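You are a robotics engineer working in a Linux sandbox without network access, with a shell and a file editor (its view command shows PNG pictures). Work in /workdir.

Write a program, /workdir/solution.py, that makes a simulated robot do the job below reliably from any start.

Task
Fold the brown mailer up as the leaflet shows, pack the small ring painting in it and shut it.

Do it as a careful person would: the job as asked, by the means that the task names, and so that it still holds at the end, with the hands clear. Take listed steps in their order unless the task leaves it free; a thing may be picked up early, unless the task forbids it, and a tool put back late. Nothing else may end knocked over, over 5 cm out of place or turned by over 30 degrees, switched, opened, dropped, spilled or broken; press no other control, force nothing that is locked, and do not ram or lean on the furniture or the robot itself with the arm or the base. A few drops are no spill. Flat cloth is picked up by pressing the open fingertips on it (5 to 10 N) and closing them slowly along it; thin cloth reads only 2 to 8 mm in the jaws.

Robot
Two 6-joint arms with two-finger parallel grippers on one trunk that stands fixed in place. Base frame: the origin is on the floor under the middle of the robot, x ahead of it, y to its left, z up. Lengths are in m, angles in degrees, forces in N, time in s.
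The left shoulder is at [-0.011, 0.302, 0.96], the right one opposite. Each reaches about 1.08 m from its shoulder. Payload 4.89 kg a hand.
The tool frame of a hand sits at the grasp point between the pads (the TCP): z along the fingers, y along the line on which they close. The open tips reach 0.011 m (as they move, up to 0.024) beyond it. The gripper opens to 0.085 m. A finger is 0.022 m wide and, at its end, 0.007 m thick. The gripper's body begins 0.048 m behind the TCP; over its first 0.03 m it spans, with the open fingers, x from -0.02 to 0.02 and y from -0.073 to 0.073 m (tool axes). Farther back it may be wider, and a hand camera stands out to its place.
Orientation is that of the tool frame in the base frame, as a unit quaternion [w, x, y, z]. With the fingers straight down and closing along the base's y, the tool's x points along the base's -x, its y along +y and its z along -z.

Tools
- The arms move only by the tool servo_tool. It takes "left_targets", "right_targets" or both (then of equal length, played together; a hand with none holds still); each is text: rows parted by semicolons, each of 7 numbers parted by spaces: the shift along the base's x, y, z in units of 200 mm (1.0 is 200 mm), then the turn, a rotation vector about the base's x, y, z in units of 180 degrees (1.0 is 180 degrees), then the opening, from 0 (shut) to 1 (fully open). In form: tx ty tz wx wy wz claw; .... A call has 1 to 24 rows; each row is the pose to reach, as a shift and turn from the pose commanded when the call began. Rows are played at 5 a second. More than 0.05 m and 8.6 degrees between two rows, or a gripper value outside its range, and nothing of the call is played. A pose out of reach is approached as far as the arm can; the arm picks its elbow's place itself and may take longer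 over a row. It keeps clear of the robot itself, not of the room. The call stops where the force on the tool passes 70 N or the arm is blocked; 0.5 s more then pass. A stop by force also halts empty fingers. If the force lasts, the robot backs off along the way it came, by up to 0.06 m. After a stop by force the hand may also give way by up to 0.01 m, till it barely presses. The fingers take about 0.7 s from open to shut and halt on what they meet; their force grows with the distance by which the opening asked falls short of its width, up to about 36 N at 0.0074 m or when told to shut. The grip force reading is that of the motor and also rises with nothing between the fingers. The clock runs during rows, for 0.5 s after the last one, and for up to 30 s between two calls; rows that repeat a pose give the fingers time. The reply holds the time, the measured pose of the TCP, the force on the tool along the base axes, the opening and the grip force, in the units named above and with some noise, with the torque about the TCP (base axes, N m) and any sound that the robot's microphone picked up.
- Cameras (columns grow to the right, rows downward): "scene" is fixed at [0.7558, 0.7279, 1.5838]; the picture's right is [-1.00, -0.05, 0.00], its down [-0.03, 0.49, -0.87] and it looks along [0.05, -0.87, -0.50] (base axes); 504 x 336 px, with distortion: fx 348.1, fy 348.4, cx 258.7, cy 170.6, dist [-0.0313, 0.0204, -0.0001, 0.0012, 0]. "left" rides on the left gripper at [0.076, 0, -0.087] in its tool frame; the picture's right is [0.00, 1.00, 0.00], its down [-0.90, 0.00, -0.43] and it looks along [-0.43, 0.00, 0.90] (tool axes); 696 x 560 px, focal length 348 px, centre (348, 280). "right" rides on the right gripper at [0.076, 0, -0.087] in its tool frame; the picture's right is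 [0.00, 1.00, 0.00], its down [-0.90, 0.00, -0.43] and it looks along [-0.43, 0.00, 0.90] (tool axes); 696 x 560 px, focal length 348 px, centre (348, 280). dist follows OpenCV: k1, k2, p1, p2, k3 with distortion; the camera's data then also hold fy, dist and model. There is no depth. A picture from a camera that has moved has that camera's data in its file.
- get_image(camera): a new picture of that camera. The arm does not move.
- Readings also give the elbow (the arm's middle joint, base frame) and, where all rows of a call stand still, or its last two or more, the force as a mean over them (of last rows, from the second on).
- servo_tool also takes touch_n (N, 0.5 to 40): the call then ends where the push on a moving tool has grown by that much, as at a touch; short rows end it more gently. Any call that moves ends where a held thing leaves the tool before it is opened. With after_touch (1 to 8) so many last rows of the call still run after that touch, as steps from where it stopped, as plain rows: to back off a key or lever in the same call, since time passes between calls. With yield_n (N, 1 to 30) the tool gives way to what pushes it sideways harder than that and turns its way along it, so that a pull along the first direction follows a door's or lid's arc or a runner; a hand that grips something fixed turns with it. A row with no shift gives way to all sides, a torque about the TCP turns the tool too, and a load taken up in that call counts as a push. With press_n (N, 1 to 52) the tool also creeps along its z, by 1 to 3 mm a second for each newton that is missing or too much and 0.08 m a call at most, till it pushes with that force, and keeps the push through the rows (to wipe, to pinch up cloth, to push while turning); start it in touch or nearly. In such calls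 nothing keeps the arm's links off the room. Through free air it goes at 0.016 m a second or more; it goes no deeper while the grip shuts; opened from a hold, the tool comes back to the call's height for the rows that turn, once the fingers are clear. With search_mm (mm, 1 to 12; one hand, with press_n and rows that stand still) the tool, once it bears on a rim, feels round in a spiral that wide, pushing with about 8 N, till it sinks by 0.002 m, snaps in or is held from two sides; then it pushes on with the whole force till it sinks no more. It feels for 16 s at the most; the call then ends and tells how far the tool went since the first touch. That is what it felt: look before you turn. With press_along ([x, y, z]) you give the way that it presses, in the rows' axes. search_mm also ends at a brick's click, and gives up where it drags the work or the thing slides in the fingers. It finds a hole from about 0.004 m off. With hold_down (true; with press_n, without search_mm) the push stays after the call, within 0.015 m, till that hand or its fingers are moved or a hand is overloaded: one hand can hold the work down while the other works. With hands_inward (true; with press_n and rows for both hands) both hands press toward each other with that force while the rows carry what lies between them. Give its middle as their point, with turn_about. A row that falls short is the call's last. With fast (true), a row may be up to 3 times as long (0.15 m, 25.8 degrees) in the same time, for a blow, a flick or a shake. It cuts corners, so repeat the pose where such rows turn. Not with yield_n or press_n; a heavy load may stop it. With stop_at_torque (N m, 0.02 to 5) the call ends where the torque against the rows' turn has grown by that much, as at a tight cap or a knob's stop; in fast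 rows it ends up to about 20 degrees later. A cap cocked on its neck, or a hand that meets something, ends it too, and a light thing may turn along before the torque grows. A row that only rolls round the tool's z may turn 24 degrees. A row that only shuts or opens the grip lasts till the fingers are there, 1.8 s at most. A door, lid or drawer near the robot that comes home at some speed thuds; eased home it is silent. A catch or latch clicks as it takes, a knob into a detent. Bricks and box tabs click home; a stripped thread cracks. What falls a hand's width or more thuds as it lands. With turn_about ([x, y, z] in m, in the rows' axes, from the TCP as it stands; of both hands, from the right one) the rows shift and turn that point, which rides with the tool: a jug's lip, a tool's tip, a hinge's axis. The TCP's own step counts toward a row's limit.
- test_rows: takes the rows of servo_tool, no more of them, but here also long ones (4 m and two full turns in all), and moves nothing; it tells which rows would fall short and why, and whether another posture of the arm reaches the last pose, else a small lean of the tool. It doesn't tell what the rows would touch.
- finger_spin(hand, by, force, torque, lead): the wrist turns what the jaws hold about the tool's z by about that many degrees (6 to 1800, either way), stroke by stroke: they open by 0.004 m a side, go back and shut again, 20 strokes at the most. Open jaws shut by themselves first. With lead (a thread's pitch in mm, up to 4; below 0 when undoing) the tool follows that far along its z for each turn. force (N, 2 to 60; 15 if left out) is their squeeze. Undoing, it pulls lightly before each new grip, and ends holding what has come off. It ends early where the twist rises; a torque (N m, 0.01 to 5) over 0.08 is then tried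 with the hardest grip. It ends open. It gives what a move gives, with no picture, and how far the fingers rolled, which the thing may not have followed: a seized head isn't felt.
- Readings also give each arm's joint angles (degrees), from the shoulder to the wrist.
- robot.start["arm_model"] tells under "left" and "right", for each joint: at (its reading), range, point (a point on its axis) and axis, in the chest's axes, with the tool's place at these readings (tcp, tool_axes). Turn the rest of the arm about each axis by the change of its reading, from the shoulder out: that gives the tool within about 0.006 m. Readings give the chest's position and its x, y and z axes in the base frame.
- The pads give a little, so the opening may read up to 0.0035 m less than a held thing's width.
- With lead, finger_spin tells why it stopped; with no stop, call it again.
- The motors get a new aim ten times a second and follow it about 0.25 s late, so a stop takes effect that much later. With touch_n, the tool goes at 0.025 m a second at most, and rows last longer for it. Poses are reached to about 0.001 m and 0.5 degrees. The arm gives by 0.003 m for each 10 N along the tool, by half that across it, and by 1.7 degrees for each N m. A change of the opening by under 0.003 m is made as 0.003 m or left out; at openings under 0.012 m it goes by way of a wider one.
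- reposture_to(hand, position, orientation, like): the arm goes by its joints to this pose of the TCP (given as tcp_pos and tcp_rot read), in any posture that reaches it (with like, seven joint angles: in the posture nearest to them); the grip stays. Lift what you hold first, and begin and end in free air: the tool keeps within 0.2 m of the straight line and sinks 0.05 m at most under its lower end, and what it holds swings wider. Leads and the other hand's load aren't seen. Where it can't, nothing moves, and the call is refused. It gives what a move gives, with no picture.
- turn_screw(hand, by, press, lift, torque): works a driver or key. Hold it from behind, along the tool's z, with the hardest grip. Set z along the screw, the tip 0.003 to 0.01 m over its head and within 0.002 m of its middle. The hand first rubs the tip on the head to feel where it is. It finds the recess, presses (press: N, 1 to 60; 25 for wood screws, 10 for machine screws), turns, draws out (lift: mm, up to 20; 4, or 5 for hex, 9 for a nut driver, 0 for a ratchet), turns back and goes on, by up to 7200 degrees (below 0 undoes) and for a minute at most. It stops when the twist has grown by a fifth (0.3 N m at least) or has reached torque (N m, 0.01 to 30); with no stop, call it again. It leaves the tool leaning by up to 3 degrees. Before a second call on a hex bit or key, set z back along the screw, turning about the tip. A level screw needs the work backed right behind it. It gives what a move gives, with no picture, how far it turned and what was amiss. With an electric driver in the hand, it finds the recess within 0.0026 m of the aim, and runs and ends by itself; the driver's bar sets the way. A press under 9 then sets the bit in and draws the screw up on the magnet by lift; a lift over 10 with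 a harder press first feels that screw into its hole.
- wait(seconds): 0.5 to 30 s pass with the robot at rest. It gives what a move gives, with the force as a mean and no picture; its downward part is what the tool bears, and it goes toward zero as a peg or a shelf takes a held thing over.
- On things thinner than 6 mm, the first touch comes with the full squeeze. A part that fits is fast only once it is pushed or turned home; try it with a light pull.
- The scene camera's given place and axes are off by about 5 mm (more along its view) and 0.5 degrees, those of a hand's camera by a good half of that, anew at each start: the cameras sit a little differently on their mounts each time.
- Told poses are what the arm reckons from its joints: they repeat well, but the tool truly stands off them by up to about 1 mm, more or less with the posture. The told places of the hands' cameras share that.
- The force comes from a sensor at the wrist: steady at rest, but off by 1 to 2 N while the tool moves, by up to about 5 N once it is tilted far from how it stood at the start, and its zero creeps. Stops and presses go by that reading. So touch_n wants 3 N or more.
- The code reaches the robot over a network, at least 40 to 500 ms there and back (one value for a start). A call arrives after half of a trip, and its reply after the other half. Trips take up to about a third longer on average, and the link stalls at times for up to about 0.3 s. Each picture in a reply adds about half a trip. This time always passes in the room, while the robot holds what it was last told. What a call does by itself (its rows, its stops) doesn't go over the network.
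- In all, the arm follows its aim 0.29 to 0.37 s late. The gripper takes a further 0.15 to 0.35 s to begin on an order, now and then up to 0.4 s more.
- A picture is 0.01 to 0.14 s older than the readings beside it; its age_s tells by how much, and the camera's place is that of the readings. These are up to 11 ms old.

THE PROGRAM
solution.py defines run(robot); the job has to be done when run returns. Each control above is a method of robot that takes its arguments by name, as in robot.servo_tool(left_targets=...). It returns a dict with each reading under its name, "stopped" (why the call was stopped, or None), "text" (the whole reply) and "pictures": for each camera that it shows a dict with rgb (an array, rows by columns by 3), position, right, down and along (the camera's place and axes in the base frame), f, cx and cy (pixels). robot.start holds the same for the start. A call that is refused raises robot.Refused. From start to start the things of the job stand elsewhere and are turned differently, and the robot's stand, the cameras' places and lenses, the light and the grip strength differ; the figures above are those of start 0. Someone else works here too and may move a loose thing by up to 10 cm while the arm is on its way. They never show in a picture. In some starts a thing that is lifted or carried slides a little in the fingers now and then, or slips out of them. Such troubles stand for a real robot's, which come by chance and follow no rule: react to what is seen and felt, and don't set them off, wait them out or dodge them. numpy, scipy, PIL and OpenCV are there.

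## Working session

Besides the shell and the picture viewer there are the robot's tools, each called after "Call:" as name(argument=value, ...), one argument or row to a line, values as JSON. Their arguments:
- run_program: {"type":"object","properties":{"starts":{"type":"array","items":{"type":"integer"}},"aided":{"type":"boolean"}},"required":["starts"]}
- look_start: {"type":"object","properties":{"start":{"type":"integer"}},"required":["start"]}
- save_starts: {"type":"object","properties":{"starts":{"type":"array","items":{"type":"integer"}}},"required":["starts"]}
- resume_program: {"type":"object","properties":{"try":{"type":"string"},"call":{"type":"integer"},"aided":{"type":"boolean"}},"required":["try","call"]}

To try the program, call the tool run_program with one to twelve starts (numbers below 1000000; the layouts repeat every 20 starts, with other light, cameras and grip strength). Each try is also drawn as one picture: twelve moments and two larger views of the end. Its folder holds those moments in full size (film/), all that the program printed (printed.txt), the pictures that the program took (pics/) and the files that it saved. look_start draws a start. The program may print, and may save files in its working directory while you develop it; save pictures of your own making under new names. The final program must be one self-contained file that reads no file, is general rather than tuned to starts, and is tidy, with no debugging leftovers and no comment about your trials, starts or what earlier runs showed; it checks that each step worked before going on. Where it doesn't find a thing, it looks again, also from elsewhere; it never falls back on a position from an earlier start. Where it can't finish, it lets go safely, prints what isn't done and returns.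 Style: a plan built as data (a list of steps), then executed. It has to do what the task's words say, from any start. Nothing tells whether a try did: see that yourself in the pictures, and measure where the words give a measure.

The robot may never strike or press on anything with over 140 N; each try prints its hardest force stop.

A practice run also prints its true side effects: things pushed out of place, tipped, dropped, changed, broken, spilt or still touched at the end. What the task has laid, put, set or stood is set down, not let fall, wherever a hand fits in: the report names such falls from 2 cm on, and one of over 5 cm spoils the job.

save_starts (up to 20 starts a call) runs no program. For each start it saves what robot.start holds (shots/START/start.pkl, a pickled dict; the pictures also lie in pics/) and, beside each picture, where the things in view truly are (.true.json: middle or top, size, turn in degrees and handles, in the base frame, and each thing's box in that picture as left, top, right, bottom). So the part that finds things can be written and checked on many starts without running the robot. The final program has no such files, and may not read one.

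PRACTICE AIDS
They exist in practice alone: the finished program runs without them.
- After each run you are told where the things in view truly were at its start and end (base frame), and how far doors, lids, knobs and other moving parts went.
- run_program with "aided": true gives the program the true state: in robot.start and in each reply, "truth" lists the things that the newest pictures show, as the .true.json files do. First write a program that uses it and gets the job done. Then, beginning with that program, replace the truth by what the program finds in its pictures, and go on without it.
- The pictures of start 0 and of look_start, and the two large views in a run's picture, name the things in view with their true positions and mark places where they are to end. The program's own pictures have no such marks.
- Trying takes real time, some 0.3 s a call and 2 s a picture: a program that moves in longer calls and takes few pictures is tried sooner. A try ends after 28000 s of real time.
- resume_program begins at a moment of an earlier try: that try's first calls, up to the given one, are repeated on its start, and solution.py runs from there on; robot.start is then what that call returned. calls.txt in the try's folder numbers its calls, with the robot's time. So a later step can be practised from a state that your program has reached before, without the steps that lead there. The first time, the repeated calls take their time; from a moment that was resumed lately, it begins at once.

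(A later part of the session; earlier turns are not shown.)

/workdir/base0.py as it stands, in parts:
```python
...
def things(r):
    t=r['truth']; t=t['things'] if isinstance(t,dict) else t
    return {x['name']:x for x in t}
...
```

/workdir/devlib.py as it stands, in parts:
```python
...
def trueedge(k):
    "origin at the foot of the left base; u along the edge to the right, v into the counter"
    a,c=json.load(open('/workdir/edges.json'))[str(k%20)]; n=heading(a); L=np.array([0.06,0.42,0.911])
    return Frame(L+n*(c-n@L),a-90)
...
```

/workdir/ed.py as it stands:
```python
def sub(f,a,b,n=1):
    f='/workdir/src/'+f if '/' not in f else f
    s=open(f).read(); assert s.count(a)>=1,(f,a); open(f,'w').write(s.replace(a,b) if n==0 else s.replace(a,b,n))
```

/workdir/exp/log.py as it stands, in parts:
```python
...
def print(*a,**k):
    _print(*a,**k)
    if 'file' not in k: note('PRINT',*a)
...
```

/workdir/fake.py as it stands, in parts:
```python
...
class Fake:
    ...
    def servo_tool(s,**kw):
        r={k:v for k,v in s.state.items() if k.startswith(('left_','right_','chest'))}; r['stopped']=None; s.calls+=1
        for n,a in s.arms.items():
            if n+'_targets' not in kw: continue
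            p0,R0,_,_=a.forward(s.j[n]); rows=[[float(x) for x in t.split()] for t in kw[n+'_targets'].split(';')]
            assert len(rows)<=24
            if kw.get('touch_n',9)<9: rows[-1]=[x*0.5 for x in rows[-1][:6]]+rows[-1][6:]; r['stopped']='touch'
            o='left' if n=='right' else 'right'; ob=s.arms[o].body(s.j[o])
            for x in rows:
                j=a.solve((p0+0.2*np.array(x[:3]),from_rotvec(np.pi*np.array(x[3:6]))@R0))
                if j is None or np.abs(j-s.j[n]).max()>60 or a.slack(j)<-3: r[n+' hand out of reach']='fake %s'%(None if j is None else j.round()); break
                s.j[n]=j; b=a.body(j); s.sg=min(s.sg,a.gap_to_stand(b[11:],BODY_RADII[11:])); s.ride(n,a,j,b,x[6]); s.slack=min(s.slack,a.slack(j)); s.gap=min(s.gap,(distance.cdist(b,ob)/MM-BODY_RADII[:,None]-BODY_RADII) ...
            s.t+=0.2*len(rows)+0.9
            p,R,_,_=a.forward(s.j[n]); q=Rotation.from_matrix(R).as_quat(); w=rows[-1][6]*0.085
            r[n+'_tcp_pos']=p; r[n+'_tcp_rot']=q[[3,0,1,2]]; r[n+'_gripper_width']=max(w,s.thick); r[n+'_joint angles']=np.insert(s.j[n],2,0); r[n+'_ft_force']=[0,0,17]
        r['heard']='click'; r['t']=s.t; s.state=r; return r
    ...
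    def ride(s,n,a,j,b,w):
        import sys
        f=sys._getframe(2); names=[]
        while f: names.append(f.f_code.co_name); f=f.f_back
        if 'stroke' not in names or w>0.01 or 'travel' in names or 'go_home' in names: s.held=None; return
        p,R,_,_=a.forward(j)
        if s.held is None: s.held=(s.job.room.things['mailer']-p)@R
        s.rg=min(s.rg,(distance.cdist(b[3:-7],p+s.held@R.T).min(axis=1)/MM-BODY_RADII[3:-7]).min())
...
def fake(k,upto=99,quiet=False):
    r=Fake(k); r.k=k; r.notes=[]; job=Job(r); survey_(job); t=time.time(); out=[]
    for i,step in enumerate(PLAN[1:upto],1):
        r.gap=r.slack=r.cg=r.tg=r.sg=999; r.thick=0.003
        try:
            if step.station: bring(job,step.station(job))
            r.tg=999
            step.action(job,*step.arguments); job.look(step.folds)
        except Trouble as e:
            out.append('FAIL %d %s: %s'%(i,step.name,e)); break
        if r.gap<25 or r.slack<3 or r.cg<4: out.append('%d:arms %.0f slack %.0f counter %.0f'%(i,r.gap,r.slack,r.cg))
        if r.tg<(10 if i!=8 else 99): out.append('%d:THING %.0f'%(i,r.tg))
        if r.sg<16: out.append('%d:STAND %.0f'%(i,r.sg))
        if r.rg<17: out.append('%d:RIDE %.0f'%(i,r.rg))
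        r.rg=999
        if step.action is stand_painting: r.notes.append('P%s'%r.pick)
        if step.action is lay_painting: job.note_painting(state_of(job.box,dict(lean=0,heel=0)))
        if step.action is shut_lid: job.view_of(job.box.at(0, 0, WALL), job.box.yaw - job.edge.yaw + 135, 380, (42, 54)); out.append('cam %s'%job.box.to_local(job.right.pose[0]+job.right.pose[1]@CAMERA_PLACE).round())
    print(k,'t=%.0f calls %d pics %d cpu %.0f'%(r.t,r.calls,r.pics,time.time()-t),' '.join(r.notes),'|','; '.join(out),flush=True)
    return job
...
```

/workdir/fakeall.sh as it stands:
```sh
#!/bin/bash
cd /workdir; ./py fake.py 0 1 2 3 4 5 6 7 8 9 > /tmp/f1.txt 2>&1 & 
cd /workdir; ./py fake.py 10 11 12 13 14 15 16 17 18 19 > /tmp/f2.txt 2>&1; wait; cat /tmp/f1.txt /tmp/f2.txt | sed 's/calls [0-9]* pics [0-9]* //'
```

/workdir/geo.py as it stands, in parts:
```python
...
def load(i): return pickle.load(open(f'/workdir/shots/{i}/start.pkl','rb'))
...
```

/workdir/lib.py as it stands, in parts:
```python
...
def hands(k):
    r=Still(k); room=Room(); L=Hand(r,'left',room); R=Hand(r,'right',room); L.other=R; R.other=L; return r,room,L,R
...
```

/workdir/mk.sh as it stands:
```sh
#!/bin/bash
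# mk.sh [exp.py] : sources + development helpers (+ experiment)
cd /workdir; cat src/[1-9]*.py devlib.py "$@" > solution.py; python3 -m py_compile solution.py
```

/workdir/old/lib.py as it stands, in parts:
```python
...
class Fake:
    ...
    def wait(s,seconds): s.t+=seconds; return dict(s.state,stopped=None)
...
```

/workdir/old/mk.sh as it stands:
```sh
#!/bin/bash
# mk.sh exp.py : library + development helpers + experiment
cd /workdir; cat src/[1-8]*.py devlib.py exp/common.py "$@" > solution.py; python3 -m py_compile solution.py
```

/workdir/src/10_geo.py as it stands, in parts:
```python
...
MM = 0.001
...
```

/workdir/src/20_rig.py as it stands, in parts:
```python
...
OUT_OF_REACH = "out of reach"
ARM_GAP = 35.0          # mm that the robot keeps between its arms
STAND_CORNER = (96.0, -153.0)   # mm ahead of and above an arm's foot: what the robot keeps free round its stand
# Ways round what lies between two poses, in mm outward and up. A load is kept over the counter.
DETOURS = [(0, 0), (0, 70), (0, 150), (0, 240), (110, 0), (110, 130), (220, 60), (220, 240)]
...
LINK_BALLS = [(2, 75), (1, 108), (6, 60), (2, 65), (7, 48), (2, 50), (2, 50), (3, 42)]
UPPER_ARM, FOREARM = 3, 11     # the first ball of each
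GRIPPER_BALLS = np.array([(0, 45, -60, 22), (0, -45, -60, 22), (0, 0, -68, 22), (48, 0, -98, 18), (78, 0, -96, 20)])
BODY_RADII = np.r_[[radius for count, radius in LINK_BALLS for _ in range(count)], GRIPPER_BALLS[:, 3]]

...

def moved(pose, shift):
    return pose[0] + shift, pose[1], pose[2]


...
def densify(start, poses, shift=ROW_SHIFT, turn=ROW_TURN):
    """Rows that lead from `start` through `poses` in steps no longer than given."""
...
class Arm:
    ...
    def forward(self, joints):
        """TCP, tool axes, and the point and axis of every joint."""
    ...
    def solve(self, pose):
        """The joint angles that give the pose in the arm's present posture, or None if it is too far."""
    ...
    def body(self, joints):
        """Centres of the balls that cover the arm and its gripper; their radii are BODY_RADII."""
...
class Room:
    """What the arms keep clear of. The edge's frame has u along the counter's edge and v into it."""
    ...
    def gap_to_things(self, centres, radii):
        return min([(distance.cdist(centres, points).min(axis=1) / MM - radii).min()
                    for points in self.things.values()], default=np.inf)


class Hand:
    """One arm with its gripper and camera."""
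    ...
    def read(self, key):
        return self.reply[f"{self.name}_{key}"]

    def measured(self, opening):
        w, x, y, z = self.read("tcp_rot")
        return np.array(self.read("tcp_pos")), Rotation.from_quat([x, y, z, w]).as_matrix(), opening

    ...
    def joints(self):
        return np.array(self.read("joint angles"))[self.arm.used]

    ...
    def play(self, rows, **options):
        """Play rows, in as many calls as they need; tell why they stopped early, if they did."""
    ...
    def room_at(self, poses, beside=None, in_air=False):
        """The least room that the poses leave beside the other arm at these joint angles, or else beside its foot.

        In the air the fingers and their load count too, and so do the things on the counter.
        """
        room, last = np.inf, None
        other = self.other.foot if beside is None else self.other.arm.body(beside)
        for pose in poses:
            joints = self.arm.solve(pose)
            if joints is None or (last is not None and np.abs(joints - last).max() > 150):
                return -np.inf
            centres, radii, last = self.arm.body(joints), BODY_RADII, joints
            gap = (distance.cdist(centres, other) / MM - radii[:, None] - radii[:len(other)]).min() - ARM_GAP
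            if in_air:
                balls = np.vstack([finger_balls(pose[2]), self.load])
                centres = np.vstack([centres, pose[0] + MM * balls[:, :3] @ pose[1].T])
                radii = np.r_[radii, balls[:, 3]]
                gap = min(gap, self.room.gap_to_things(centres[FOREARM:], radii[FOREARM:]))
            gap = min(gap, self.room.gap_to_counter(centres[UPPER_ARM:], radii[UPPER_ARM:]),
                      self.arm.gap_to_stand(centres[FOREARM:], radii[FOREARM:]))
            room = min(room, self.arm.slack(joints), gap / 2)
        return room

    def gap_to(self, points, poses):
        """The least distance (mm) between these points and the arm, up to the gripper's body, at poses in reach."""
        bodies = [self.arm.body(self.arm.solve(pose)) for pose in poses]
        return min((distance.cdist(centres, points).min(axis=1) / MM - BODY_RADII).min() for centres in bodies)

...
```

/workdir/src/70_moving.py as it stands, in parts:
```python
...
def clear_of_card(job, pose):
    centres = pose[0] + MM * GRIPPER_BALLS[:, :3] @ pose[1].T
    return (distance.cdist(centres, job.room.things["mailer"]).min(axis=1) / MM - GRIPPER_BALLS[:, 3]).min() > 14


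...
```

Call:
resume_program(
  try="106_start69",
  call=81,
)

```text
start 69: the program ran to its end; ended at 233 s after 261 calls; force stops 0; side effects: none; picture: runs/108_start69/film.png
truly, at the start (base frame, m): brown mailer middle [0.745, -0.001, 0.913], turned -56.0 degrees; small ring painting middle [0.812, 0.344, 0.967], turned -177.0 degrees; brown mailer inside top [0.748, 0.001, 0.914], turned -56.0 degrees; brown mailer left front ear middle [0.608, 0.048, 0.913], turned to -0.0 degrees (shut 90.0, open 0.0); brown mailer front wall middle [0.672, -0.05, 0.913], turned to -0.0 degrees (shut 90.0, open 0.0); brown mailer left inner wall middle [0.646, 0.148, 0.913], turned to 0.0 degrees (shut 90.0, open 0.0); brown mailer right front ear middle [0.738, -0.147, 0.913], turned to -0.0 degrees (shut 90.0, open 0.0); brown mailer left wall top middle [0.662, 0.123, 0.913], turned to -0.0 degrees (shut 90.0, open 0.0); brown mailer left outer wall middle [0.678, 0.098, 0.913], turned to -0.0 degrees (shut 90.0, open 0.0); brown mailer left back ear middle [0.752, 0.144, 0.913], turned to -0.0 degrees (shut 90.0, open 0.0); brown mailer right outer wall middle [0.812, -0.101, 0.913], turned to -0.0 degrees (shut 90.0, open 0.0); brown mailer right wall top middle [0.828, -0.126, 0.913], turned to -0.0 degrees (shut 90.0, open 0.0); picture holder middle [0.812, 0.344, 0.928], turned -177.0 degrees; brown mailer back wall middle [0.818, 0.048, 0.913], turned to -0.1 degrees (shut 90.0, open 0.0)
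truly, at the end (base frame, m): brown mailer middle [0.613, -0.012, 0.913], turned -146.0 degrees; small ring painting middle [0.812, 0.344, 0.967], turned -177.0 degrees; brown mailer inside top [0.615, -0.016, 0.914], turned -146.0 degrees; brown mailer right inner wall middle [0.465, -0.113, 0.912], turned to 0.4 degrees (shut 90.0, open 0.0); brown mailer right wall top middle [0.489, -0.097, 0.912], turned to -0.0 degrees (shut 90.0, open 0.0); brown mailer right back ear middle [0.565, -0.15, 0.913], turned to 0.3 degrees (shut 90.0, open 0.0); brown mailer right outer wall middle [0.514, -0.08, 0.912], turned to -0.5 degrees (shut 90.0, open 0.0); brown mailer right front ear middle [0.467, -0.007, 0.913], turned to 0.0 degrees (shut 90.0, open 0.0); brown mailer right lid wing middle [0.628, -0.215, 0.913], turned to 0.3 degrees (shut 90.0, open 0.0); brown mailer back wall middle [0.663, -0.085, 0.913], turned to 0.0 degrees (shut 90.0, open 0.0); brown mailer lid middle [0.711, -0.157, 0.913], turned to 0.1 degrees (shut 90.0, open 0.0); brown mailer front wall middle [0.564, 0.06, 0.913], turned to -0.0 degrees (shut 90.0, open 0.0); brown mailer tuck flap middle [0.758, -0.225, 0.913], turned to 0.0 degrees (shut 90.0, open 0.0); brown mailer left outer wall middle [0.712, 0.055, 0.913], turned to 0.0 degrees (shut 90.0, open 0.0); brown mailer left back ear middle [0.758, -0.018, 0.913], turned to 0.1 degrees (shut 90.0, open 0.0); brown mailer left front ear middle [0.661, 0.125, 0.913], turned to 0.1 degrees (shut 90.0, open 0.0)
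truly, parts that move: brown mailer left front ear turns from 90 (shut) to 0 (open) degrees: -0 at the start, -0 to 0.1 on the way, 0.1 at the end; brown mailer front wall turns from 90 (shut) to 0 (open) degrees: -0 at the start, -0.2 to 0.2 on the way, -0 at the end; brown mailer left inner wall turns from 90 (shut) to 0 (open) degrees: 0 at the start, 0 to 0 on the way, 0 at the end; brown mailer right front ear turns from 90 (shut) to 0 (open) degrees: -0 at the start, -0 to 0.1 on the way, 0 at the end; brown mailer left wall top turns from 90 (shut) to 0 (open) degrees: -0 at the start, -0 to -0 on the way, 0 at the end; brown mailer left outer wall turns from 90 (shut) to 0 (open) degrees: -0 at the start, -0 to -0 on the way, 0 at the end; brown mailer left back ear turns from 90 (shut) to 0 (open) degrees: -0 at the start, -0 to 0.1 on the way, 0.1 at the end; brown mailer right outer wall turns from 90 (shut) to 0 (open) degrees: -0 at the start, -0.5 to 0.1 on the way, -0.5 at the end
[ 58.  44.  41. -35. 162. 120.] {'stopped': None, 'left hand would fall short': "row 4, 5, 6, 7, 8, 9, 10, 11, 12 (row 4: the arm would meet the robot's body; short by 0.006 m and 1.0 degrees; no clear posture reaches the last pose from here; it does with the tool turned by [9.0, -6.0, -10.0] degrees about the base axes)", 'pictures': {}} left hand would fall short: row 4, 5, 6, 7, 8, 9, 10, 11, 12 (row 4: the arm would meet the robot's body; short by 0.006 m and 1.0 degrees; no clear posture reaches the last pose from here; it does with the tool turned by [9.0, -6.0, -10.0] degrees about the base axes)
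[ 57.  56.  56. 131. 125. 121.] {'stopped': None, 'every row is in reach': '', 'pictures': {}} every row is in reach
[ 63.  38.  62.  -6. 147. 132.] {'stopped': None, 'left hand would fall short': "row 7, 8, 9, 10, 11, 12 (row 7: the arm would meet the robot's body; short by 0.014 m and 2.0 degrees; no clear posture reaches the last pose from here; it does with the tool turned by [-7.0, 2.0, 13.0] degrees about the base axes)", 'pictures': {}} left hand would fall short: row 7, 8, 9, 10, 11, 12 (row 7: the arm would meet the robot's body; short by 0.014 m and 2.0 degrees; no clear posture reaches the last pose from here; it does with the tool turned by [-7.0, 2.0, 13.0] degrees about the base axes)
[ 49.  48.  41. -15. 152.  86.] {'stopped': None, 'left hand would fall short': "row 6, 7, 8, 9, 10, 11, 12 (row 6: the arm would meet the robot's body; short by 0.025 m and 2.0 degrees; no clear posture reaches the last pose from here; it does with the tool turned by [24.0, -11.0, 14.0] degrees about the base axes)", 'pictures': {}} left hand would fall short: row 6, 7, 8, 9, 10, 11, 12 (row 6: the arm would meet the robot's body; short by 0.025 m and 2.0 degrees; no clear posture reaches the last pose from here; it does with the tool turned by [24.0, -11.0, 14.0] degrees about the base axes)
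[ 57.  47.  70. 139. 152.  89.] {'stopped': None, 'every row is in reach': '', 'pictures': {}} every row is in reach
[ 59.  47.  44.  92. 138.  51.] {'stopped': None, 'every row is in reach': '', 'pictures': {}} every row is in reach
[ 54.  60.  68.  27. 138.  62.] {'stopped': None, 'every row is in reach': '', 'pictures': {}} every row is in reach
[ 57.  46.  52. 122. 151. -21.] {'stopped': None, 'every row is in reach': '', 'pictures': {}} every row is in reach
```

```bash
cd /workdir; cat > q.py <<'E'
from lib import *
import re
r,room,L,R=hands(69); room.edge=trueedge(9)
D=pickle.load(open('runs/108_start69/selfc.pkl','rb'))
def own(j):
    b=L.arm.body(j); g=distance.cdist(b[22:],b[:18])/MM-BODY_RADII[22:,None]-BODY_RADII[:18]; i=np.unravel_index(g.argmin(),g.shape); return g.min(),22+i[0],i[1]
good=[];bad=[]
for j0,j,t in D:
    m=re.search(r'\(row (\d+): (.*?);',t); n=int(m[1]) if m else 13
    js=[j0+p*(j-j0) for p in np.linspace(0,1,13)[1:]]
    good+=[own(x) for x in js[:n-1]]
    if m: bad.append((*own(js[n-1]),m[2][:30],js[n-1].round()))
good=np.array(good)
for b in range(22,30):
    g=good[good[:,1]==b]; print(b,'good lowest',np.sort(g[:,0])[:6].round(),'bad highest',np.sort([x[0] for x in bad if x[1]==b])[::-1][:12].round())
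for x in sorted(bad,key=lambda x:-x[0])[:10]: print(x)
E
./py q.py
```

```text
22 good lowest [17. 18. 18. 18. 18. 18.] bad highest [55. 52. 51. 51. 50. 47. 45. 44. 42. 40. 35. 29.]
23 good lowest [15. 16. 16. 16. 16. 17.] bad highest []
24 good lowest [ 8. 12. 25. 32. 38.] bad highest []
25 good lowest [-9. -1. -0.  1.  2.  3.] bad highest [37. 34. 25. 24. 23. 23. 22. 22. 22. 21. 21. 21.]
26 good lowest [] bad highest []
27 good lowest [] bad highest []
28 good lowest [] bad highest [-43.]
29 good lowest [-48. -47. -47. -46. -45. -44.] bad highest [48. 26. 18. 18. 15. 14. 11.  9.  9.  7.  1. -1.]
(np.float64(54.98704032998029), np.int64(22), np.int64(17), 'the arm would meet the other a', array([ 65.,  48.,  45., 114., 129., 132.]))
(np.float64(52.43369989647479), np.int64(22), np.int64(17), 'the arm would meet the other a', array([ 54.,  41.,  49., 120., 131.,  67.]))
(np.float64(51.44407236326086), np.int64(22), np.int64(17), 'the arm would meet the other a', array([ 42.,  48.,  53.,  58., 131.,  88.]))
(np.float64(50.671112441092674), np.int64(22), np.int64(17), 'the arm would meet the other a', array([ 49.,  45.,  40.,  80., 132., 144.]))
(np.float64(50.26053764631689), np.int64(22), np.int64(17), 'the arm would meet the other a', array([ 65.,  46.,  46.,  72., 132.,  92.]))
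(np.float64(48.318241778695494), np.int64(29), np.int64(17), 'the arm would meet the other a', array([ 52.,  44.,  41., 118., 132.,   1.]))
(np.float64(47.24420720211515), np.int64(22), np.int64(17), 'the arm would meet the other a', array([ 64.,  47.,  44.,  78., 134.,  89.]))
(np.float64(45.07061744012947), np.int64(22), np.int64(17), 'the arm would meet the other a', array([ 64.,  46.,  44., 109., 136.,  60.]))
(np.float64(43.713388392460985), np.int64(22), np.int64(17), 'the arm would meet the other a', array([ 47.,  45.,  53., 110., 137.,  79.]))
(np.float64(41.63572439154402), np.int64(22), np.int64(17), 'the arm would meet the other a', array([ 57.,  41.,  51., 117., 139.,  37.]))
```

```bash
cd /workdir; cat > q.py <<'E'
from lib import *
import re
r,room,L,R=hands(69); room.edge=trueedge(9)
D=pickle.load(open('runs/108_start69/selfc.pkl','rb'))
J=[];Y=[]
for j0,j,t in D:
    m=re.search(r'\(row (\d+): (.*?);',t); n=int(m[1]) if m else 13
    js=[j0+p*(j-j0) for p in np.linspace(0,1,13)[1:]]
    J+=js[:n-1]; Y+=[0]*(n-1)
    if m and 'body' in m[2]: J.append(js[n-1]); Y.append(1)
J=np.array(J);Y=np.array(Y); B=np.array([L.arm.body(j) for j in J]); print(Y.sum(),len(Y))
def rep(name,g):
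    t=g[Y==1].max(); print(name,'bad highest',np.sort(g[Y==1])[::-1][:8].round(),'good lowest',np.sort(g[Y==0])[:6].round(),'good lost',(g[Y==0]<t).sum())
for sel in ([22,23,24],[24],[25,26],[27],[25,26,27],[22,23,24,25,26,27],[22,23,24,25,26,27,28,29]):
    g=np.array([(distance.cdist(b[sel],b[11:18])/MM-BODY_RADII[sel,None]-BODY_RADII[11:18]).min() for b in B]); rep(sel,g)
print(J[Y==1][:,2:].round()[np.argsort(J[Y==1][:,3])][::4].T)
E
./py q.py
```

```text
59 2785
[22, 23, 24] bad highest [32. 31. 31. 30. 30. 30. 30. 30.] good lowest [-12.  -5.  -3.  -2.  -2.  -1.] good lost 1298
[24] bad highest [32. 31. 31. 31. 31. 30. 30. 30.] good lowest [-12.  -5.  -3.  -2.  -2.  -1.] good lost 676
[25, 26] bad highest [27. 27. 24. 24. 24. 24. 23. 23.] good lowest [-9. -3. -1. -1. -0. -0.] good lost 172
[27] bad highest [58. 58. 58. 57. 57. 57. 57. 57.] good lowest [ 4.  4. 12. 18. 18. 20.] good lost 377
[25, 26, 27] bad highest [27. 27. 24. 24. 24. 24. 23. 23.] good lowest [-9. -3. -1. -1. -0. -0.] good lost 172
[22, 23, 24, 25, 26, 27] bad highest [24. 23. 23. 23. 23. 23. 22. 22.] good lowest [-12.  -9.  -5.  -3.  -3.  -2.] good lost 315
[22, 23, 24, 25, 26, 27, 28, 29] bad highest [24. 23. 23. 23. 23. 22. 22. 22.] good lowest [-48. -47. -47. -46. -45. -44.] good lost 650
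[[ 42.  54.  60.  58.  43.  45.  50.  51.  47.  48.  52.  54.  68.  54.  41.]
 [-21. -13.  -6.   1.   8.  10.  13.  15.  16.  18.  18.  21.  23.  36.  87.]
 [142. 136. 142. 139. 142. 139. 141. 143. 153. 145. 145. 151. 156. 161. 158.]
 [  5. -23.  27. 110.  43.  74.  81.  64.  57.  88.  72.  61. 108.  59.  61.]]
```

```bash
cd /workdir; cat >> q.py <<'E'
sel=[24,25,26,27]
G=np.array([(distance.cdist(b[sel],b[11:18])/MM-BODY_RADII[sel,None]-BODY_RADII[11:18]) for b in B]); g=G.min((1,2))
print('good with low gaps'); 
for i in np.flatnonzero(Y==0)[np.argsort(g[Y==0])][:60:4]: print(J[i].round(),g[i].round(),np.unravel_index(G[i].argmin(),G[i].shape))
print('bad')
for i in np.flatnonzero(Y==1)[np.argsort(g[Y==1])][::4]: print(J[i].round(),g[i].round(),np.unravel_index(G[i].argmin(),G[i].shape))
E
./py q.py | tail -32 | sed 's/np.int64//g'
```

```text
good with low gaps
[ 64.  60.  42. -14. 143.  10.] -12.0 ((0), (4))
[ 64.  38.  70. -11. 155. -20.] -3.0 ((2), (4))
[ 63.  55.  56.   7. 136.  97.] 1.0 ((1), (4))
[ 60.  49.  52.  -6. 137. -14.] 2.0 ((0), (4))
[ 65.  40.  67.  -6. 154. -14.] 5.0 ((0), (5))
[ 49.  61.  41.  -5. 155. -17.] 6.0 ((0), (5))
[ 53.  57.  55.  -5. 149.  -4.] 7.0 ((0), (5))
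[ 48.  58.  59.   0. 130. -44.] 8.0 ((2), (3))
[ 55.  51.  52.  -0. 131.  31.] 10.0 ((1), (4))
[ 54.  57.  54.  -0. 148.   1.] 12.0 ((0), (5))
[ 49.  55.  59.   2. 152. 149.] 12.0 ((0), (5))
[ 53.  48.  44.  14. 138.  90.] 14.0 ((1), (4))
[ 56.  49.  41.   2. 133. 144.] 14.0 ((1), (3))
[ 61.  51.  51.   1. 138.  -5.] 16.0 ((0), (4))
[ 55.  55.  57.   1. 142.  31.] 17.0 ((0), (4))
bad
[ 64.  60.  42. -21. 142.   5.] -27.0 ((0), (4))
[ 66.  46.  53. -19. 159. -21.] -15.0 ((2), (4))
[ 63.  54.  59.   0. 134. 103.] -8.0 ((1), (4))
[ 53.  53.  60.  -6. 142.  27.] 3.0 ((0), (4))
[ 63.  47.  62.   4. 133.  42.] 10.0 ((1), (4))
[ 59.  56.  51.  15. 144.  90.] 16.0 ((1), (4))
[ 60.  49.  47.   7. 145.  46.] 18.0 ((1), (5))
[ 60.  49.  60.   5. 143.  40.] 19.0 ((1), (5))
[ 55.  61.  42.  16. 150. 106.] 20.0 ((1), (5))
[ 60.  51.  54.  18. 147.  60.] 21.0 ((1), (5))
[ 58.  58.  56.  31. 159.  75.] 21.0 ((1), (6))
[ 61.  57.  55.  14. 152.  50.] 22.0 ((1), (5))
[ 64.  53.  41.  87. 158.  61.] 22.0 ((1), (6))
[ 59.  62.  54.  21. 151.  61.] 23.0 ((1), (5))
[ 63.  51.  41.  21. 157.  55.] 24.0 ((1), (6))
```

```bash
cd /workdir; cat > e.py <<'E'
from ed import sub
sub('src/20_rig.py','''ARM_GAP = 35.0          # mm that the robot keeps between its arms
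''','''ARM_GAP = 35.0          # mm that the robot keeps between its arms
OWN_GAP = 22.0          # the same between a gripper and its own forearm
''')
sub('src/20_rig.py','''UPPER_ARM, FOREARM = 3, 11     # the first ball of each''','''UPPER_ARM, FOREARM, WRIST, GRIPPER = 3, 11, 18, 25     # the first ball of each''')
sub('src/20_rig.py','''def moved(pose, shift):''','''def gap_between(centres, radii, other_centres, other_radii):
    """The least gap (mm) between two sets of balls."""
    return ((distance.cdist(centres, other_centres) / MM - other_radii).min(axis=1) - radii).min()


def own_gap(body):
    return gap_between(body[GRIPPER:], BODY_RADII[GRIPPER:], body[FOREARM:WRIST], BODY_RADII[FOREARM:WRIST])


def moved(pose, shift):''')
sub('fake.py',"s.ride(n,a,j,b,x[6]);","s.ride(n,a,j,b,x[6]); s.og=min(s.og,own_gap(b)); s.og2=min(s.og2,gap_between(b[25:28],BODY_RADII[25:28],b[11:18],BODY_RADII[11:18]));")
sub('fake.py',"r.gap=r.slack=r.cg=r.tg=r.sg=999","r.gap=r.slack=r.cg=r.tg=r.sg=r.og=r.og2=999")
sub('fake.py',"        if r.sg<16:","        if r.og<36: out.append('%d:OWN %.0f/%.0f'%(i,r.og,r.og2))\n        if r.sg<16:")
E
python3 e.py; cat fa.sh; bash fa.sh | sed 's/t=.*|//; s/; cam.*//'
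```

```text
./fakeall.sh | sed 's/; 12:arms [12][0-9] slack [0-9]* counter [0-9]*//; s/; cam.*//; s/7:THING -\?[0-9]*; //; s/; 9:THING \(9\|10\)//; s/8:THING [2-9][0-9]//; s/g[0-9][0-9][0-9]//g; s/room 9//'
0  
1  
2  
3  
4  2:STAND 11; 
5  
6  
7  2:STAND 14; 
8  
9  2:STAND 12; 3:arms 70 slack 2 counter 98; 6:STAND 8; 7:STAND 9; 
10  
11  
12  
13  
14  
15  
16  
17  
18  
19  2:STAND 10; Traceback (most recent call last):
  File "/workdir/e.py", line 17, in <module>
    sub('fake.py',"s.ride(n,a,j,b,x[6]);","s.ride(n,a,j,b,x[6]); s.og=min(s.og,own_gap(b)); s.og2=min(s.og2,gap_between(b[25:28],BODY_RADII[25:28],b[11:18],BODY_RADII[11:18]));")
    ~~~^^^^^^^^^^^^^^^^^^^^^^^^^^^^^^^^^^^^^^^^^^^^^^^^^^^^^^^^^^^^^^^^^^^^^^^^^^^^^^^^^^^^^^^^^^^^^^^^^^^^^^^^^^^^^^^^^^^^^^^^^^^^^^^^^^^^^^^^^^^^^^^^^^^^^^^^^^^^^^^^^^^^^^^^^^^
  File "/workdir/ed.py", line 3, in sub
    s=open(f).read(); assert s.count(a)>=1,(f,a); open(f,'w').write(s.replace(a,b) if n==0 else s.replace(a,b,n))
      ~~~~^^^
FileNotFoundError: [Errno 2] No such file or directory: '/workdir/src/fake.py'
```

```bash
cd /workdir; cat ed.py; cat > e.py <<'E'
from ed import sub
f='/workdir/fake.py'
sub(f,"s.ride(n,a,j,b,x[6]);","s.ride(n,a,j,b,x[6]); s.og=min(s.og,own_gap(b)); s.og2=min(s.og2,gap_between(b[25:28],BODY_RADII[25:28],b[11:18],BODY_RADII[11:18]));")
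sub(f,"r.gap=r.slack=r.cg=r.tg=r.sg=999","r.gap=r.slack=r.cg=r.tg=r.sg=r.og=r.og2=999")
sub(f,"        if r.sg<16:","        if r.og<36: out.append('%d:OWN %.0f/%.0f'%(i,r.og,r.og2))\n        if r.sg<16:")
E
python3 e.py && bash fa.sh | sed 's/t=.*|//; s/; cam.*//'
```

```text
def sub(f,a,b,n=1):
    f='/workdir/src/'+f if '/' not in f else f
    s=open(f).read(); assert s.count(a)>=1,(f,a); open(f,'w').write(s.replace(a,b) if n==0 else s.replace(a,b,n))
0  
1  3:OWN 35/69; 
2  2:OWN 20/70; 
3  
4  2:OWN -2/45; 2:STAND 11; 3:OWN 35/69; ; 9:OWN 33/77
5  3:OWN 36/70; 
6  2:OWN -10/34; 
7  2:OWN -2/45; 2:STAND 14; ; 8:OWN 34/89
8  
9  2:OWN -21/16; 2:STAND 12; 3:arms 70 slack 2 counter 98; 3:OWN -32/34; 4:OWN 23/55; 5:OWN 28/81; 6:STAND 8; 7:OWN -1/57; 7:STAND 9; 
10  ; 9:OWN 30/80
11  
12  3:OWN 34/69; 
13  ; 8:OWN 29/35
14  2:OWN 31/84; 
15  3:OWN 35/69; 
16  3:OWN 35/70; ; 8:OWN 26/41
17  2:OWN -12/32; 
18  
19  2:STAND 10; 
```

```bash
cd /workdir; cat > e.py <<'E'
from ed import sub
f='src/20_rig.py'
sub(f,'''OWN_GAP = 22.0          # the same between a gripper and its own forearm
''','')
sub(f,'''BODY_RADII = np.r_''','''OWN_RADII = np.array([44, 44, 44, 8, 10])    # of the same balls, for keeping them off the arm's own forearm
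BODY_RADII = np.r_''')
sub(f,'''def own_gap(body):
    return gap_between(body[GRIPPER:], BODY_RADII[GRIPPER:], body[FOREARM:WRIST], BODY_RADII[FOREARM:WRIST])


''','')
sub(f,'''def gap_between(centres, radii, other_centres, other_radii):''','''def gap_between(centres, radii, other_centres, other_radii=0.0):''')
sub(f,'''            gap = (distance.cdist(centres, other) / MM - radii[:, None] - radii[:len(other)]).min() - ARM_GAP
''','''            gap = min(gap_between(centres, radii, other, radii[:len(other)]) - ARM_GAP,
                      gap_between(centres[GRIPPER:], OWN_RADII, centres[FOREARM:WRIST], radii[FOREARM:WRIST]))
''')
sub(f,'''        return min([(distance.cdist(centres, points).min(axis=1) / MM - radii).min()
                    for points in self.things.values()], default=np.inf)''','''        return min((gap_between(centres, radii, points) for points in self.things.values()), default=np.inf)''')
sub(f,'''        bodies = [self.arm.body(self.arm.solve(pose)) for pose in poses]
        return min((distance.cdist(centres, points).min(axis=1) / MM - BODY_RADII).min() for centres in bodies)''','''        return min(gap_between(self.arm.body(self.arm.solve(pose)), BODY_RADII, points) for pose in poses)''')
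sub('src/70_moving.py','''    return (distance.cdist(centres, job.room.things["mailer"]).min(axis=1) / MM - GRIPPER_BALLS[:, 3]).min() > 14''','''    return gap_between(centres, GRIPPER_BALLS[:, 3], job.room.things["mailer"]) > 14''')
sub('/workdir/fake.py','own_gap(b)','gap_between(b[25:],BODY_RADII[25:],b[11:18],BODY_RADII[11:18])')
sub('/workdir/fake.py','if r.og<36:','if r.og<10 or r.og2<36:')
E
python3 e.py && WHY=1 ./py fake.py 9; sed -n 1,110p src/80_skills.py
```

```text
  0 [164. -75. 332.] [ 3. -4. 79. 75. 90.  3.] slack 77 self 351 (2, 2) counter 378 stand 543 air 65
  1 [ 678. -140.   29.] [ 63.  41.  83. 151. 132. -37.] slack 38 self 4 (19, 5) counter 164 stand 207 air 13
  0 [578. 116.  27.] [  10.   40.   63.   83.   87. -171.] slack 4 self 351 (2, 2) counter 61 stand 470 air -0
9 t=158 calls 70 pics 15 cpu 19 (503,16,-21)g48 (529,31,-48)g-5 (564,56,-76)g-5 (587,69,-90)g-5 | 2:OWN -5/34; 2:STAND 12; 3:OWN -9/27; FAIL 4 fold the first two ears in: the left arm finds no way to where it is needed


# ---------------------------------------------------------------- folding, packing and shutting

OVERHANG_DEPTH = 16.0   # mm from the counter's edge to the middle of a painting that is to be pinched there


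class Pick(namedtuple("Pick", "hand tilt grip room awkwardness poses", defaults=((),))):
    """A way to take the painting and, by its `poses`, to stand it in the box."""

    def merit(self):
        return worth(self.room) / 3 - self.awkwardness


def fold_wall(job, wall):
    """The left hand takes the wall by its ear, bends it well past upright and eases it back."""
    hand, box, start = job.left, job.box, job.folds.get(wall, 0.0)
    take_hold(job, hand, ear_pinch(box, wall, start), 36, 70)
    hand.move(*[ear_pinch(box, wall, angle) for angle in np.linspace(start, WALL_OVERFOLD, 20)[1:]])
    hand.dwell()
    hand.move(*[ear_pinch(box, wall, angle) for angle in np.linspace(WALL_OVERFOLD, 90, 9)[1:]])
    hand.grip(25)
    hand.move(backed(hand.pose, 60), moved(backed(hand.pose, 60), 0.05 * box.u))


def hold_floor(job, side):
    box = job.box
    press_floor(job, lambda height: floor_hold(box, side, height), 20)


def leave_floor(job):
    job.right.rise(15)
    job.right.move(moved(job.right.pose, 0.13 * UP))


def fold_ears(job, side):
    """The right hand holds the floor down; the left one sweeps both ears of this side into the box."""
    hand, box = job.left, job.box
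    outward = MM * side * box.u
    hold_floor(job, side)
    for end in (1, -1):
        start = ear_push(box, side, end, 0, gap=16)
        arc = [ear_push(box, side, end, angle) for angle in np.linspace(0, EAR_OVERFOLD, 14)]
        hand.travel(moved(start, 60 * outward))
        hand.move(start, *arc)
        hand.dwell()
        hand.move(moved(arc[-1], 125 * outward))
    hand.move(moved(hand.pose, 50 * outward))
    leave_floor(job)


def hold_walls(job, side):
    """Walls that lean outward would lift their ears into the side wall's way.

    So the left hand draws the walls upright by the near ears, and the right hand clamps the far ones.
    """
    hand, clamp = job.left, opened(ear_clamp(job.box, -side), 46)
    above, ready, *draw = ear_draw(job.box, side)
    job.right.travel(backed(clamp, 75))
    hand.travel(above)
    close_in(job, job.right, clamp, 75)
    hand.approach(ready)
    for pose in draw:
        hand.move(pose, shift=0.006, settle=1)
    shut_on(job.right, CARD)
    hand.move(moved(hand.pose, 0.06 * UP))


def lock_side(job, side):
    """From above it, squeeze the double wall and press its tabs into the floor; tell whether they click home."""
    hand, box = job.left, job.box
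    hand.move(side_pose(box, side, 95, 17, 90, 45), shift=0.008)
    hand.sounds = ""
    hand.move(*side_squeeze(box, side), settle=5)
    if hand.width > 16:
        raise Trouble("the inner wall did not go down into the box")
    hand.grip(30)
    hand.move(side_pose(box, side, 105, 70, 90, 30), side_pose(box, side, 87, 66, 90), settle=3)
    hand.touch(side_pose(box, side, 87, 50, 90), 5)
    hand.press(22)
    hand.rise(30)
    return "click" in hand.sounds


def roll_side(job, side):
    """The left hand raises the side wall, rolls it over the ears and locks it."""
    hand, box = job.left, job.box
    first = not job.locked
    (hold_walls if first else hold_floor)(job, side)
    ready, *raising = side_raise(box, side, 100 if job.folds.get(("outer", side), 0) < 15 else 50)
    hand.travel(ready, settle=3)
    hand.move(*raising)
    hand.move(*side_roll(box, side, range(0, 61, 6)))
    hand.move(*side_roll(box, side, range(66, 91, 6)))
    for _ in range(3):
        if lock_side(job, side):
            job.locked |= side_wall(side)
            break
        hand.move(side_pose(box, side, 100, 75, 90, 50), settle=5)
    hand.move(side_pose(box, side, 230, 100, 70))
    if first:
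        let_go(job.right, 30, 90)
    else:
        leave_floor(job)


def painting_picks(job):
    """The ways to take the painting, the handiest first. A grip that is askew would turn the holder."""
    middle, axes = painting_pose(job.painting)
    ups = [up for up in (axes[:, 1], -axes[:, 1]) if up[2] > -0.5]
```

```bash
cd /workdir; cat >> q.py <<'E'
c=np.array([gap_between(b[28:],BODY_RADII[28:],b[11:18],BODY_RADII[11:18]) for b in B]); g=np.array([gap_between(b[25:28],BODY_RADII[25:28],b[11:18],BODY_RADII[11:18]) for b in B])
m=(c<-20)&(g>30); print('cam',m.sum(),Y[m].sum())
for i in np.flatnonzero(m)[np.argsort(c[m])][:12]: print(J[i].round(),c[i].round(),g[i].round(),L.arm.forward(J[i])[0].round(2))
E
./py q.py | tail -13
```

```text
cam 73 0
[ 53.  58.  40.   2. 157.   4.] -43.0 38.0 [ 0.52 -0.04  1.04]
[ 66.  51.  49.   2. 156.   2.] -42.0 38.0 [ 0.39 -0.09  1.08]
[ 52.  61.  41.   5. 154.  -5.] -40.0 37.0 [ 0.52 -0.03  1.  ]
[ 65.  44.  62.   5. 153.  -1.] -40.0 40.0 [ 0.36 -0.04  1.08]
[ 54.  57.  54.  -0. 148.   1.] -37.0 33.0 [0.45 0.   1.  ]
[ 53.  61.  41.  10. 153.   1.] -34.0 45.0 [ 0.51 -0.04  0.99]
[ 55.  58.  40.   8. 156.  10.] -34.0 43.0 [ 0.51 -0.06  1.02]
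[ 61.  51.  51.   1. 138.  -5.] -34.0 32.0 [ 0.36 -0.03  1.08]
[ 60.  53.  51.   1. 147.   2.] -33.0 36.0 [ 0.41 -0.04  1.05]
[ 64.  50.  51.   8. 148.  -2.] -32.0 46.0 [ 0.38 -0.06  1.06]
[ 55.  58.  40.  12. 148.  -7.] -31.0 49.0 [ 0.48 -0.05  1.02]
[ 65.  46.  60.  10. 153.   5.] -31.0 46.0 [ 0.37 -0.06  1.06]
```

```bash
cd /workdir; cat > exp/selfc.py <<'E'
def run(robot):
    S=pickle.load(open('/workdir/runs/106_start69/step00.pkl','rb'))
    class Rb:
        start={**robot.wait(seconds=0.5),**S['model']}; servo_tool=robot.servo_tool
    room=Room(); L=Hand(Rb,'left',room); R=Hand(Rb,'right',room); L.other=R; R.other=L
    R.play(densify(R.pose,[moved(R.pose,np.array([0,-0.3,0.05]))]))
    def go(j,n,**o):
        j0=L.joints; j=np.array(j,float)
        why=L.play(densify(L.pose,[(*L.arm.forward(j0+p*(j-j0))[:2],32) for p in np.linspace(0,1,n+1)[1:]]),**o)
        b=L.arm.body(L.joints); print(L.joints.round(),'cam %.0f grip %.0f'%(gap_between(b[28:],BODY_RADII[28:],b[11:18],BODY_RADII[11:18]),gap_between(b[25:28],BODY_RADII[25:28],b[11:18],BODY_RADII[11:18])),L.force,L.read('wrist_torque'),why,[k for k in L.reply if ' ' in k and not k.startswith(('chest','left_','right_'))]); return why
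    go([60,45,45,50,150,20],8); go([55,48,42,35,153,3],5)
    for a in (30,25,20,16,12,8,4,2):
        if go([55,48,42,a,153,3],2,touch_n=8): break
    robot.get_image(camera='left')
E
./mk.sh exp/selfc.py
```

```text
(no output)
```

Call:
resume_program(
  try="106_start69",
  call=81,
)

```text
start 69: the program ran to its end; ended at 202 s after 13 calls; force stops 0; side effects: none; picture: runs/109_start69/film.png
truly, at the start (base frame, m): brown mailer middle [0.745, -0.001, 0.913], turned -56.0 degrees; small ring painting middle [0.812, 0.344, 0.967], turned -177.0 degrees; brown mailer inside top [0.748, 0.001, 0.914], turned -56.0 degrees; brown mailer left front ear middle [0.608, 0.048, 0.913], turned to -0.0 degrees (shut 90.0, open 0.0); brown mailer front wall middle [0.672, -0.05, 0.913], turned to -0.0 degrees (shut 90.0, open 0.0); brown mailer left inner wall middle [0.646, 0.148, 0.913], turned to 0.0 degrees (shut 90.0, open 0.0); brown mailer right front ear middle [0.738, -0.147, 0.913], turned to -0.0 degrees (shut 90.0, open 0.0); brown mailer left wall top middle [0.662, 0.123, 0.913], turned to -0.0 degrees (shut 90.0, open 0.0); brown mailer left outer wall middle [0.678, 0.098, 0.913], turned to -0.0 degrees (shut 90.0, open 0.0); brown mailer left back ear middle [0.752, 0.144, 0.913], turned to -0.0 degrees (shut 90.0, open 0.0); brown mailer right outer wall middle [0.812, -0.101, 0.913], turned to -0.0 degrees (shut 90.0, open 0.0); brown mailer right wall top middle [0.828, -0.126, 0.913], turned to -0.0 degrees (shut 90.0, open 0.0); picture holder middle [0.812, 0.344, 0.928], turned -177.0 degrees; brown mailer back wall middle [0.818, 0.048, 0.913], turned to -0.1 degrees (shut 90.0, open 0.0)
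truly, at the end (base frame, m): brown mailer middle [0.613, -0.012, 0.913], turned -146.0 degrees; small ring painting middle [0.812, 0.344, 0.967], turned -177.0 degrees; brown mailer inside top [0.615, -0.016, 0.914], turned -146.0 degrees; brown mailer right front ear middle [0.467, -0.007, 0.913], turned to 0.0 degrees (shut 90.0, open 0.0); brown mailer right outer wall middle [0.514, -0.08, 0.912], turned to -0.5 degrees (shut 90.0, open 0.0); brown mailer right wall top middle [0.489, -0.097, 0.912], turned to -0.0 degrees (shut 90.0, open 0.0); brown mailer right inner wall middle [0.465, -0.113, 0.912], turned to 0.4 degrees (shut 90.0, open 0.0); brown mailer front wall middle [0.564, 0.06, 0.913], turned to -0.0 degrees (shut 90.0, open 0.0); brown mailer right back ear middle [0.565, -0.15, 0.913], turned to 0.3 degrees (shut 90.0, open 0.0); brown mailer back wall middle [0.663, -0.085, 0.913], turned to 0.0 degrees (shut 90.0, open 0.0); brown mailer left front ear middle [0.661, 0.125, 0.913], turned to 0.1 degrees (shut 90.0, open 0.0); brown mailer right lid wing middle [0.628, -0.215, 0.913], turned to 0.3 degrees (shut 90.0, open 0.0); brown mailer left outer wall middle [0.712, 0.055, 0.913], turned to 0.0 degrees (shut 90.0, open 0.0); brown mailer lid middle [0.711, -0.157, 0.913], turned to 0.1 degrees (shut 90.0, open 0.0); brown mailer left wall top middle [0.737, 0.072, 0.913], turned to 0.0 degrees (shut 90.0, open 0.0); brown mailer left back ear middle [0.758, -0.018, 0.913], turned to 0.1 degrees (shut 90.0, open 0.0)
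truly, parts that move: brown mailer left front ear turns from 90 (shut) to 0 (open) degrees: -0 at the start, -0 to 0.1 on the way, 0.1 at the end; brown mailer front wall turns from 90 (shut) to 0 (open) degrees: -0 at the start, -0 to -0 on the way, -0 at the end; brown mailer left inner wall turns from 90 (shut) to 0 (open) degrees: 0 at the start, 0 to 0 on the way, 0 at the end; brown mailer right front ear turns from 90 (shut) to 0 (open) degrees: -0 at the start, -0 to -0 on the way, 0 at the end; brown mailer left wall top turns from 90 (shut) to 0 (open) degrees: -0 at the start, -0 to -0 on the way, 0 at the end; brown mailer left outer wall turns from 90 (shut) to 0 (open) degrees: -0 at the start, -0 to -0 on the way, 0 at the end; brown mailer left back ear turns from 90 (shut) to 0 (open) degrees: -0 at the start, -0 to 0.1 on the way, 0.1 at the end; brown mailer right outer wall turns from 90 (shut) to 0 (open) degrees: -0 at the start, -0.5 to -0 on the way, -0.5 at the end
[ 60.  45.  45.  50. 150.  20.] cam 25 grip 43 [1.3 1.5 1.8] [-0.27, 0.22, 0.03] None ["left joints allow a turn about the tool's z of"]
[ 55.  48.  43.  35. 153.   3.] cam -8 grip 50 [1.7 1.4 2.3] [-0.34, 0.26, 0.13] None ["left joints allow a turn about the tool's z of"]
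[ 55.  48.  43.  31. 153.   2.] cam -13 grip 50 [2.8 1.6 2.6] [-0.38, 0.29, 0.25] None ["left joints allow a turn about the tool's z of"]
[ 55.  48.  43.  26. 153.   3.] cam -18 grip 50 [2.6 1.4 2.7] [-0.37, 0.3, 0.23] None ["left joints allow a turn about the tool's z of"]
[ 55.  48.  42.  20. 153.   3.] cam -23 grip 50 [2.4 1.1 1.9] [-0.26, 0.23, 0.25] None ["left joints allow a turn about the tool's z of"]
[ 55.  48.  42.  16. 153.   3.] cam -27 grip 50 [2.7 1.6 2.2] [-0.32, 0.21, 0.26] None ["left joints allow a turn about the tool's z of"]
[ 55.  48.  42.  12. 153.   3.] cam -31 grip 48 [2.9 2.1 2.7] [-0.38, 0.23, 0.25] None ["left joints allow a turn about the tool's z of"]
[ 55.  48.  42.   8. 153.   3.] cam -35 grip 44 [2.3 1.4 2.4] [-0.33, 0.22, 0.18] None ["left joints allow a turn about the tool's z of"]
[ 55.  48.  42.   4. 153.   3.] cam -38 grip 40 [2.2 1.5 3.2] [-0.4, 0.26, 0.21] None ["left joints allow a turn about the tool's z of"]
[ 55.  48.  42.   2. 153.   3.] cam -40 grip 38 [2.4 2.3 2.6] [-0.34, 0.2, 0.18] None ["left joints allow a turn about the tool's z of"]
```

```bash
cd /workdir; grep -H "reach" runs/09[0-9]*/log.txt runs/10[0-5]*/log.txt | sed 's/  */ /g; s/\[[^]]*\]//g; s/hand out of reach, approached as far as the a[a-z]*//; s/runs.//; s/.log.txt//' | cut -c1-220
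```

```text
090_start6: 21 t43 l take_hold/close_in/travel  w32.3  left hand out of reach:row 19 (row 19: the arm would meet the robot's body; short by 0.017 m and 7.0 degrees) 
091_start26: 21 t46 l take_hold/close_in/travel  w31.6  left :row 19 (row 19: the arm would meet the robot's body; short by 0.025 m and 2.0 degrees) 
091_start30: 154 t393 r look/view_of/travel  w85.1  right hand out of reach, approached as far as the :row 14 (row 14: the arm would meet the other arm; short by 0.008 m and 3.0 degrees) 
091_start30: 155 t394 l view_of/travel/go_home  w81.3  left :row 1 (row 1: the arm would meet the other arm; short by 0.029 m and 2.0 degrees) 
091_start30: 156 t396 r look/view_of/travel  w85.1  right hand out of reach, approached as far as the :row 2 (row 2: the arm would meet the other arm; short by 0.005 m and 2.0 degrees) 
091_start30: 158 t398 r roll_side/hold_walls/travel  w46.4  right hand out of reach, approached as far as the :row 2 (row 2: the arm would meet the other arm; short by 0.011 m and 5.0 degrees) 
091_start30: 159 t400 l hold_walls/travel/go_home  w81.3  left :row 1 (row 1: the arm would meet the other arm; short by 0.042 m and 2.0 degrees) 
095_start37: 24 t46 l take_hold/close_in/travel  w32.1  left :row 19 (row 19: the arm would meet the robot's body; short by 0.017 m and 4.0 degrees) 
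095_start39: 24 t58 l take_hold/close_in/travel  w32.0  left :row 19 (row 19: the arm would meet the robot's body; short by 0.006 m and 3.0 degrees) 
096_start37: 234 t520 l stand_painting/move  w34.0  left :row 2 (row 2: the arm would meet the other arm; short by 0.02 m and 0.0 degrees) 
096_start37:PRINT stand the painting in the box: the left hand was stopped (out of reach)
096_start37: 236 t522 l <lambda>/withdraw  w54.0  left :row 1 (row 1: the arm would meet the other arm; short by 0.04 m and 0.0 degrees) 
099_start21: 27 t59 l close_in/approach/touch  w31.6  left :row 1 (row 1: the arm would meet the robot's body; short by 0.024 m and 3.0 degrees) 
099_start21: 33 t68 l close_in/approach/touch  w31.6  left :row 1 (row 1: the arm would meet the robot's body; short by 0.024 m and 3.0 degrees) 
099_start21: 39 t77 l close_in/approach/touch  w31.6  left :row 1 (row 1: the arm would meet the robot's body; short by 0.025 m and 3.0 degrees) 
099_start29: 24 t48 l close_in/approach/touch  w31.7  left :row 1 (row 1: the arm would meet the robot's body; short by 0.023 m and 3.0 degrees) 
099_start29: 30 t56 l close_in/approach/touch  w31.7  left :row 1 (row 1: the arm would meet the robot's body; short by 0.021 m and 3.0 degrees) 
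099_start29: 36 t65 l close_in/approach/touch  w31.7  left :row 1 (row 1: the arm would meet the robot's body; short by 0.02 m and 2.0 degrees) 
099_start33: 218 t517 l stand_painting/go_home  w33.9  left :row 1 (row 1: the arm would meet the other arm; short by 0.014 m and 0.0 degrees) 
100_start21:PRINT 80 10  st 15 every row is in reach
100_start21:PRINT 60 7.5  st 1 left hand would fall short: row 1 (row 1: the arm would meet the robot's body; short by 0.006 m and 1.0 degrees; no clear posture reaches the last pose from here; it does with the tool turn
100_start21:PRINT 40 5  st -1 left hand would fall short: row 1 (row 1: the arm would meet the robot's body; short by 0.026 m and 3.0 degrees; no clear posture reaches the last pose from here; it does with the tool turne
100_start21:PRINT 40 10  st 18 every row is in reach
100_start21:PRINT 20 2.5  st 10 left hand would fall short: row 1 (row 1: the arm would meet the robot's body; short by 0.045 m and 6.0 degrees; another posture of the arm reaches the last pose)
100_start21:PRINT 20 0  st 10 left hand would fall short: row 1 (row 1: the arm would meet the robot's body; short by 0.049 m and 8.0 degrees; another posture of the arm reaches the last pose)
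100_start21:PRINT 0 0  st 28 left hand would fall short: row 1 (row 1: the arm would meet the robot's body; short by 0.064 m and 8.0 degrees; another posture of the arm reaches the last pose)
100_start21:PRINT 80 0  st -41 left hand would fall short: row 1 (row 1: the arm would meet the robot's body; short by 0.011 m and 8.0 degrees; no clear posture reaches the last pose from here; it does with the tool turn
```

```bash
cd /workdir; cat > exp/selfc.py <<'E'
def run(robot):
    S=pickle.load(open('/workdir/runs/106_start69/step00.pkl','rb'))
    class Rb:
        start={**robot.start,**S['model']}; servo_tool=robot.servo_tool
    room=Room(); L=Hand(Rb,'left',room)
    e=pickle.load(open('/workdir/runs/106_start69/p024.pkl','rb')); r=L.reply; L.reply=e['L']; back=L.measured(32); L.reply=r
    print(L.play(densify(L.pose,[back],shift=0.01)),L.reply['text'][:700],back[0])
E
./mk.sh exp/selfc.py
```

```text
(no output)
```

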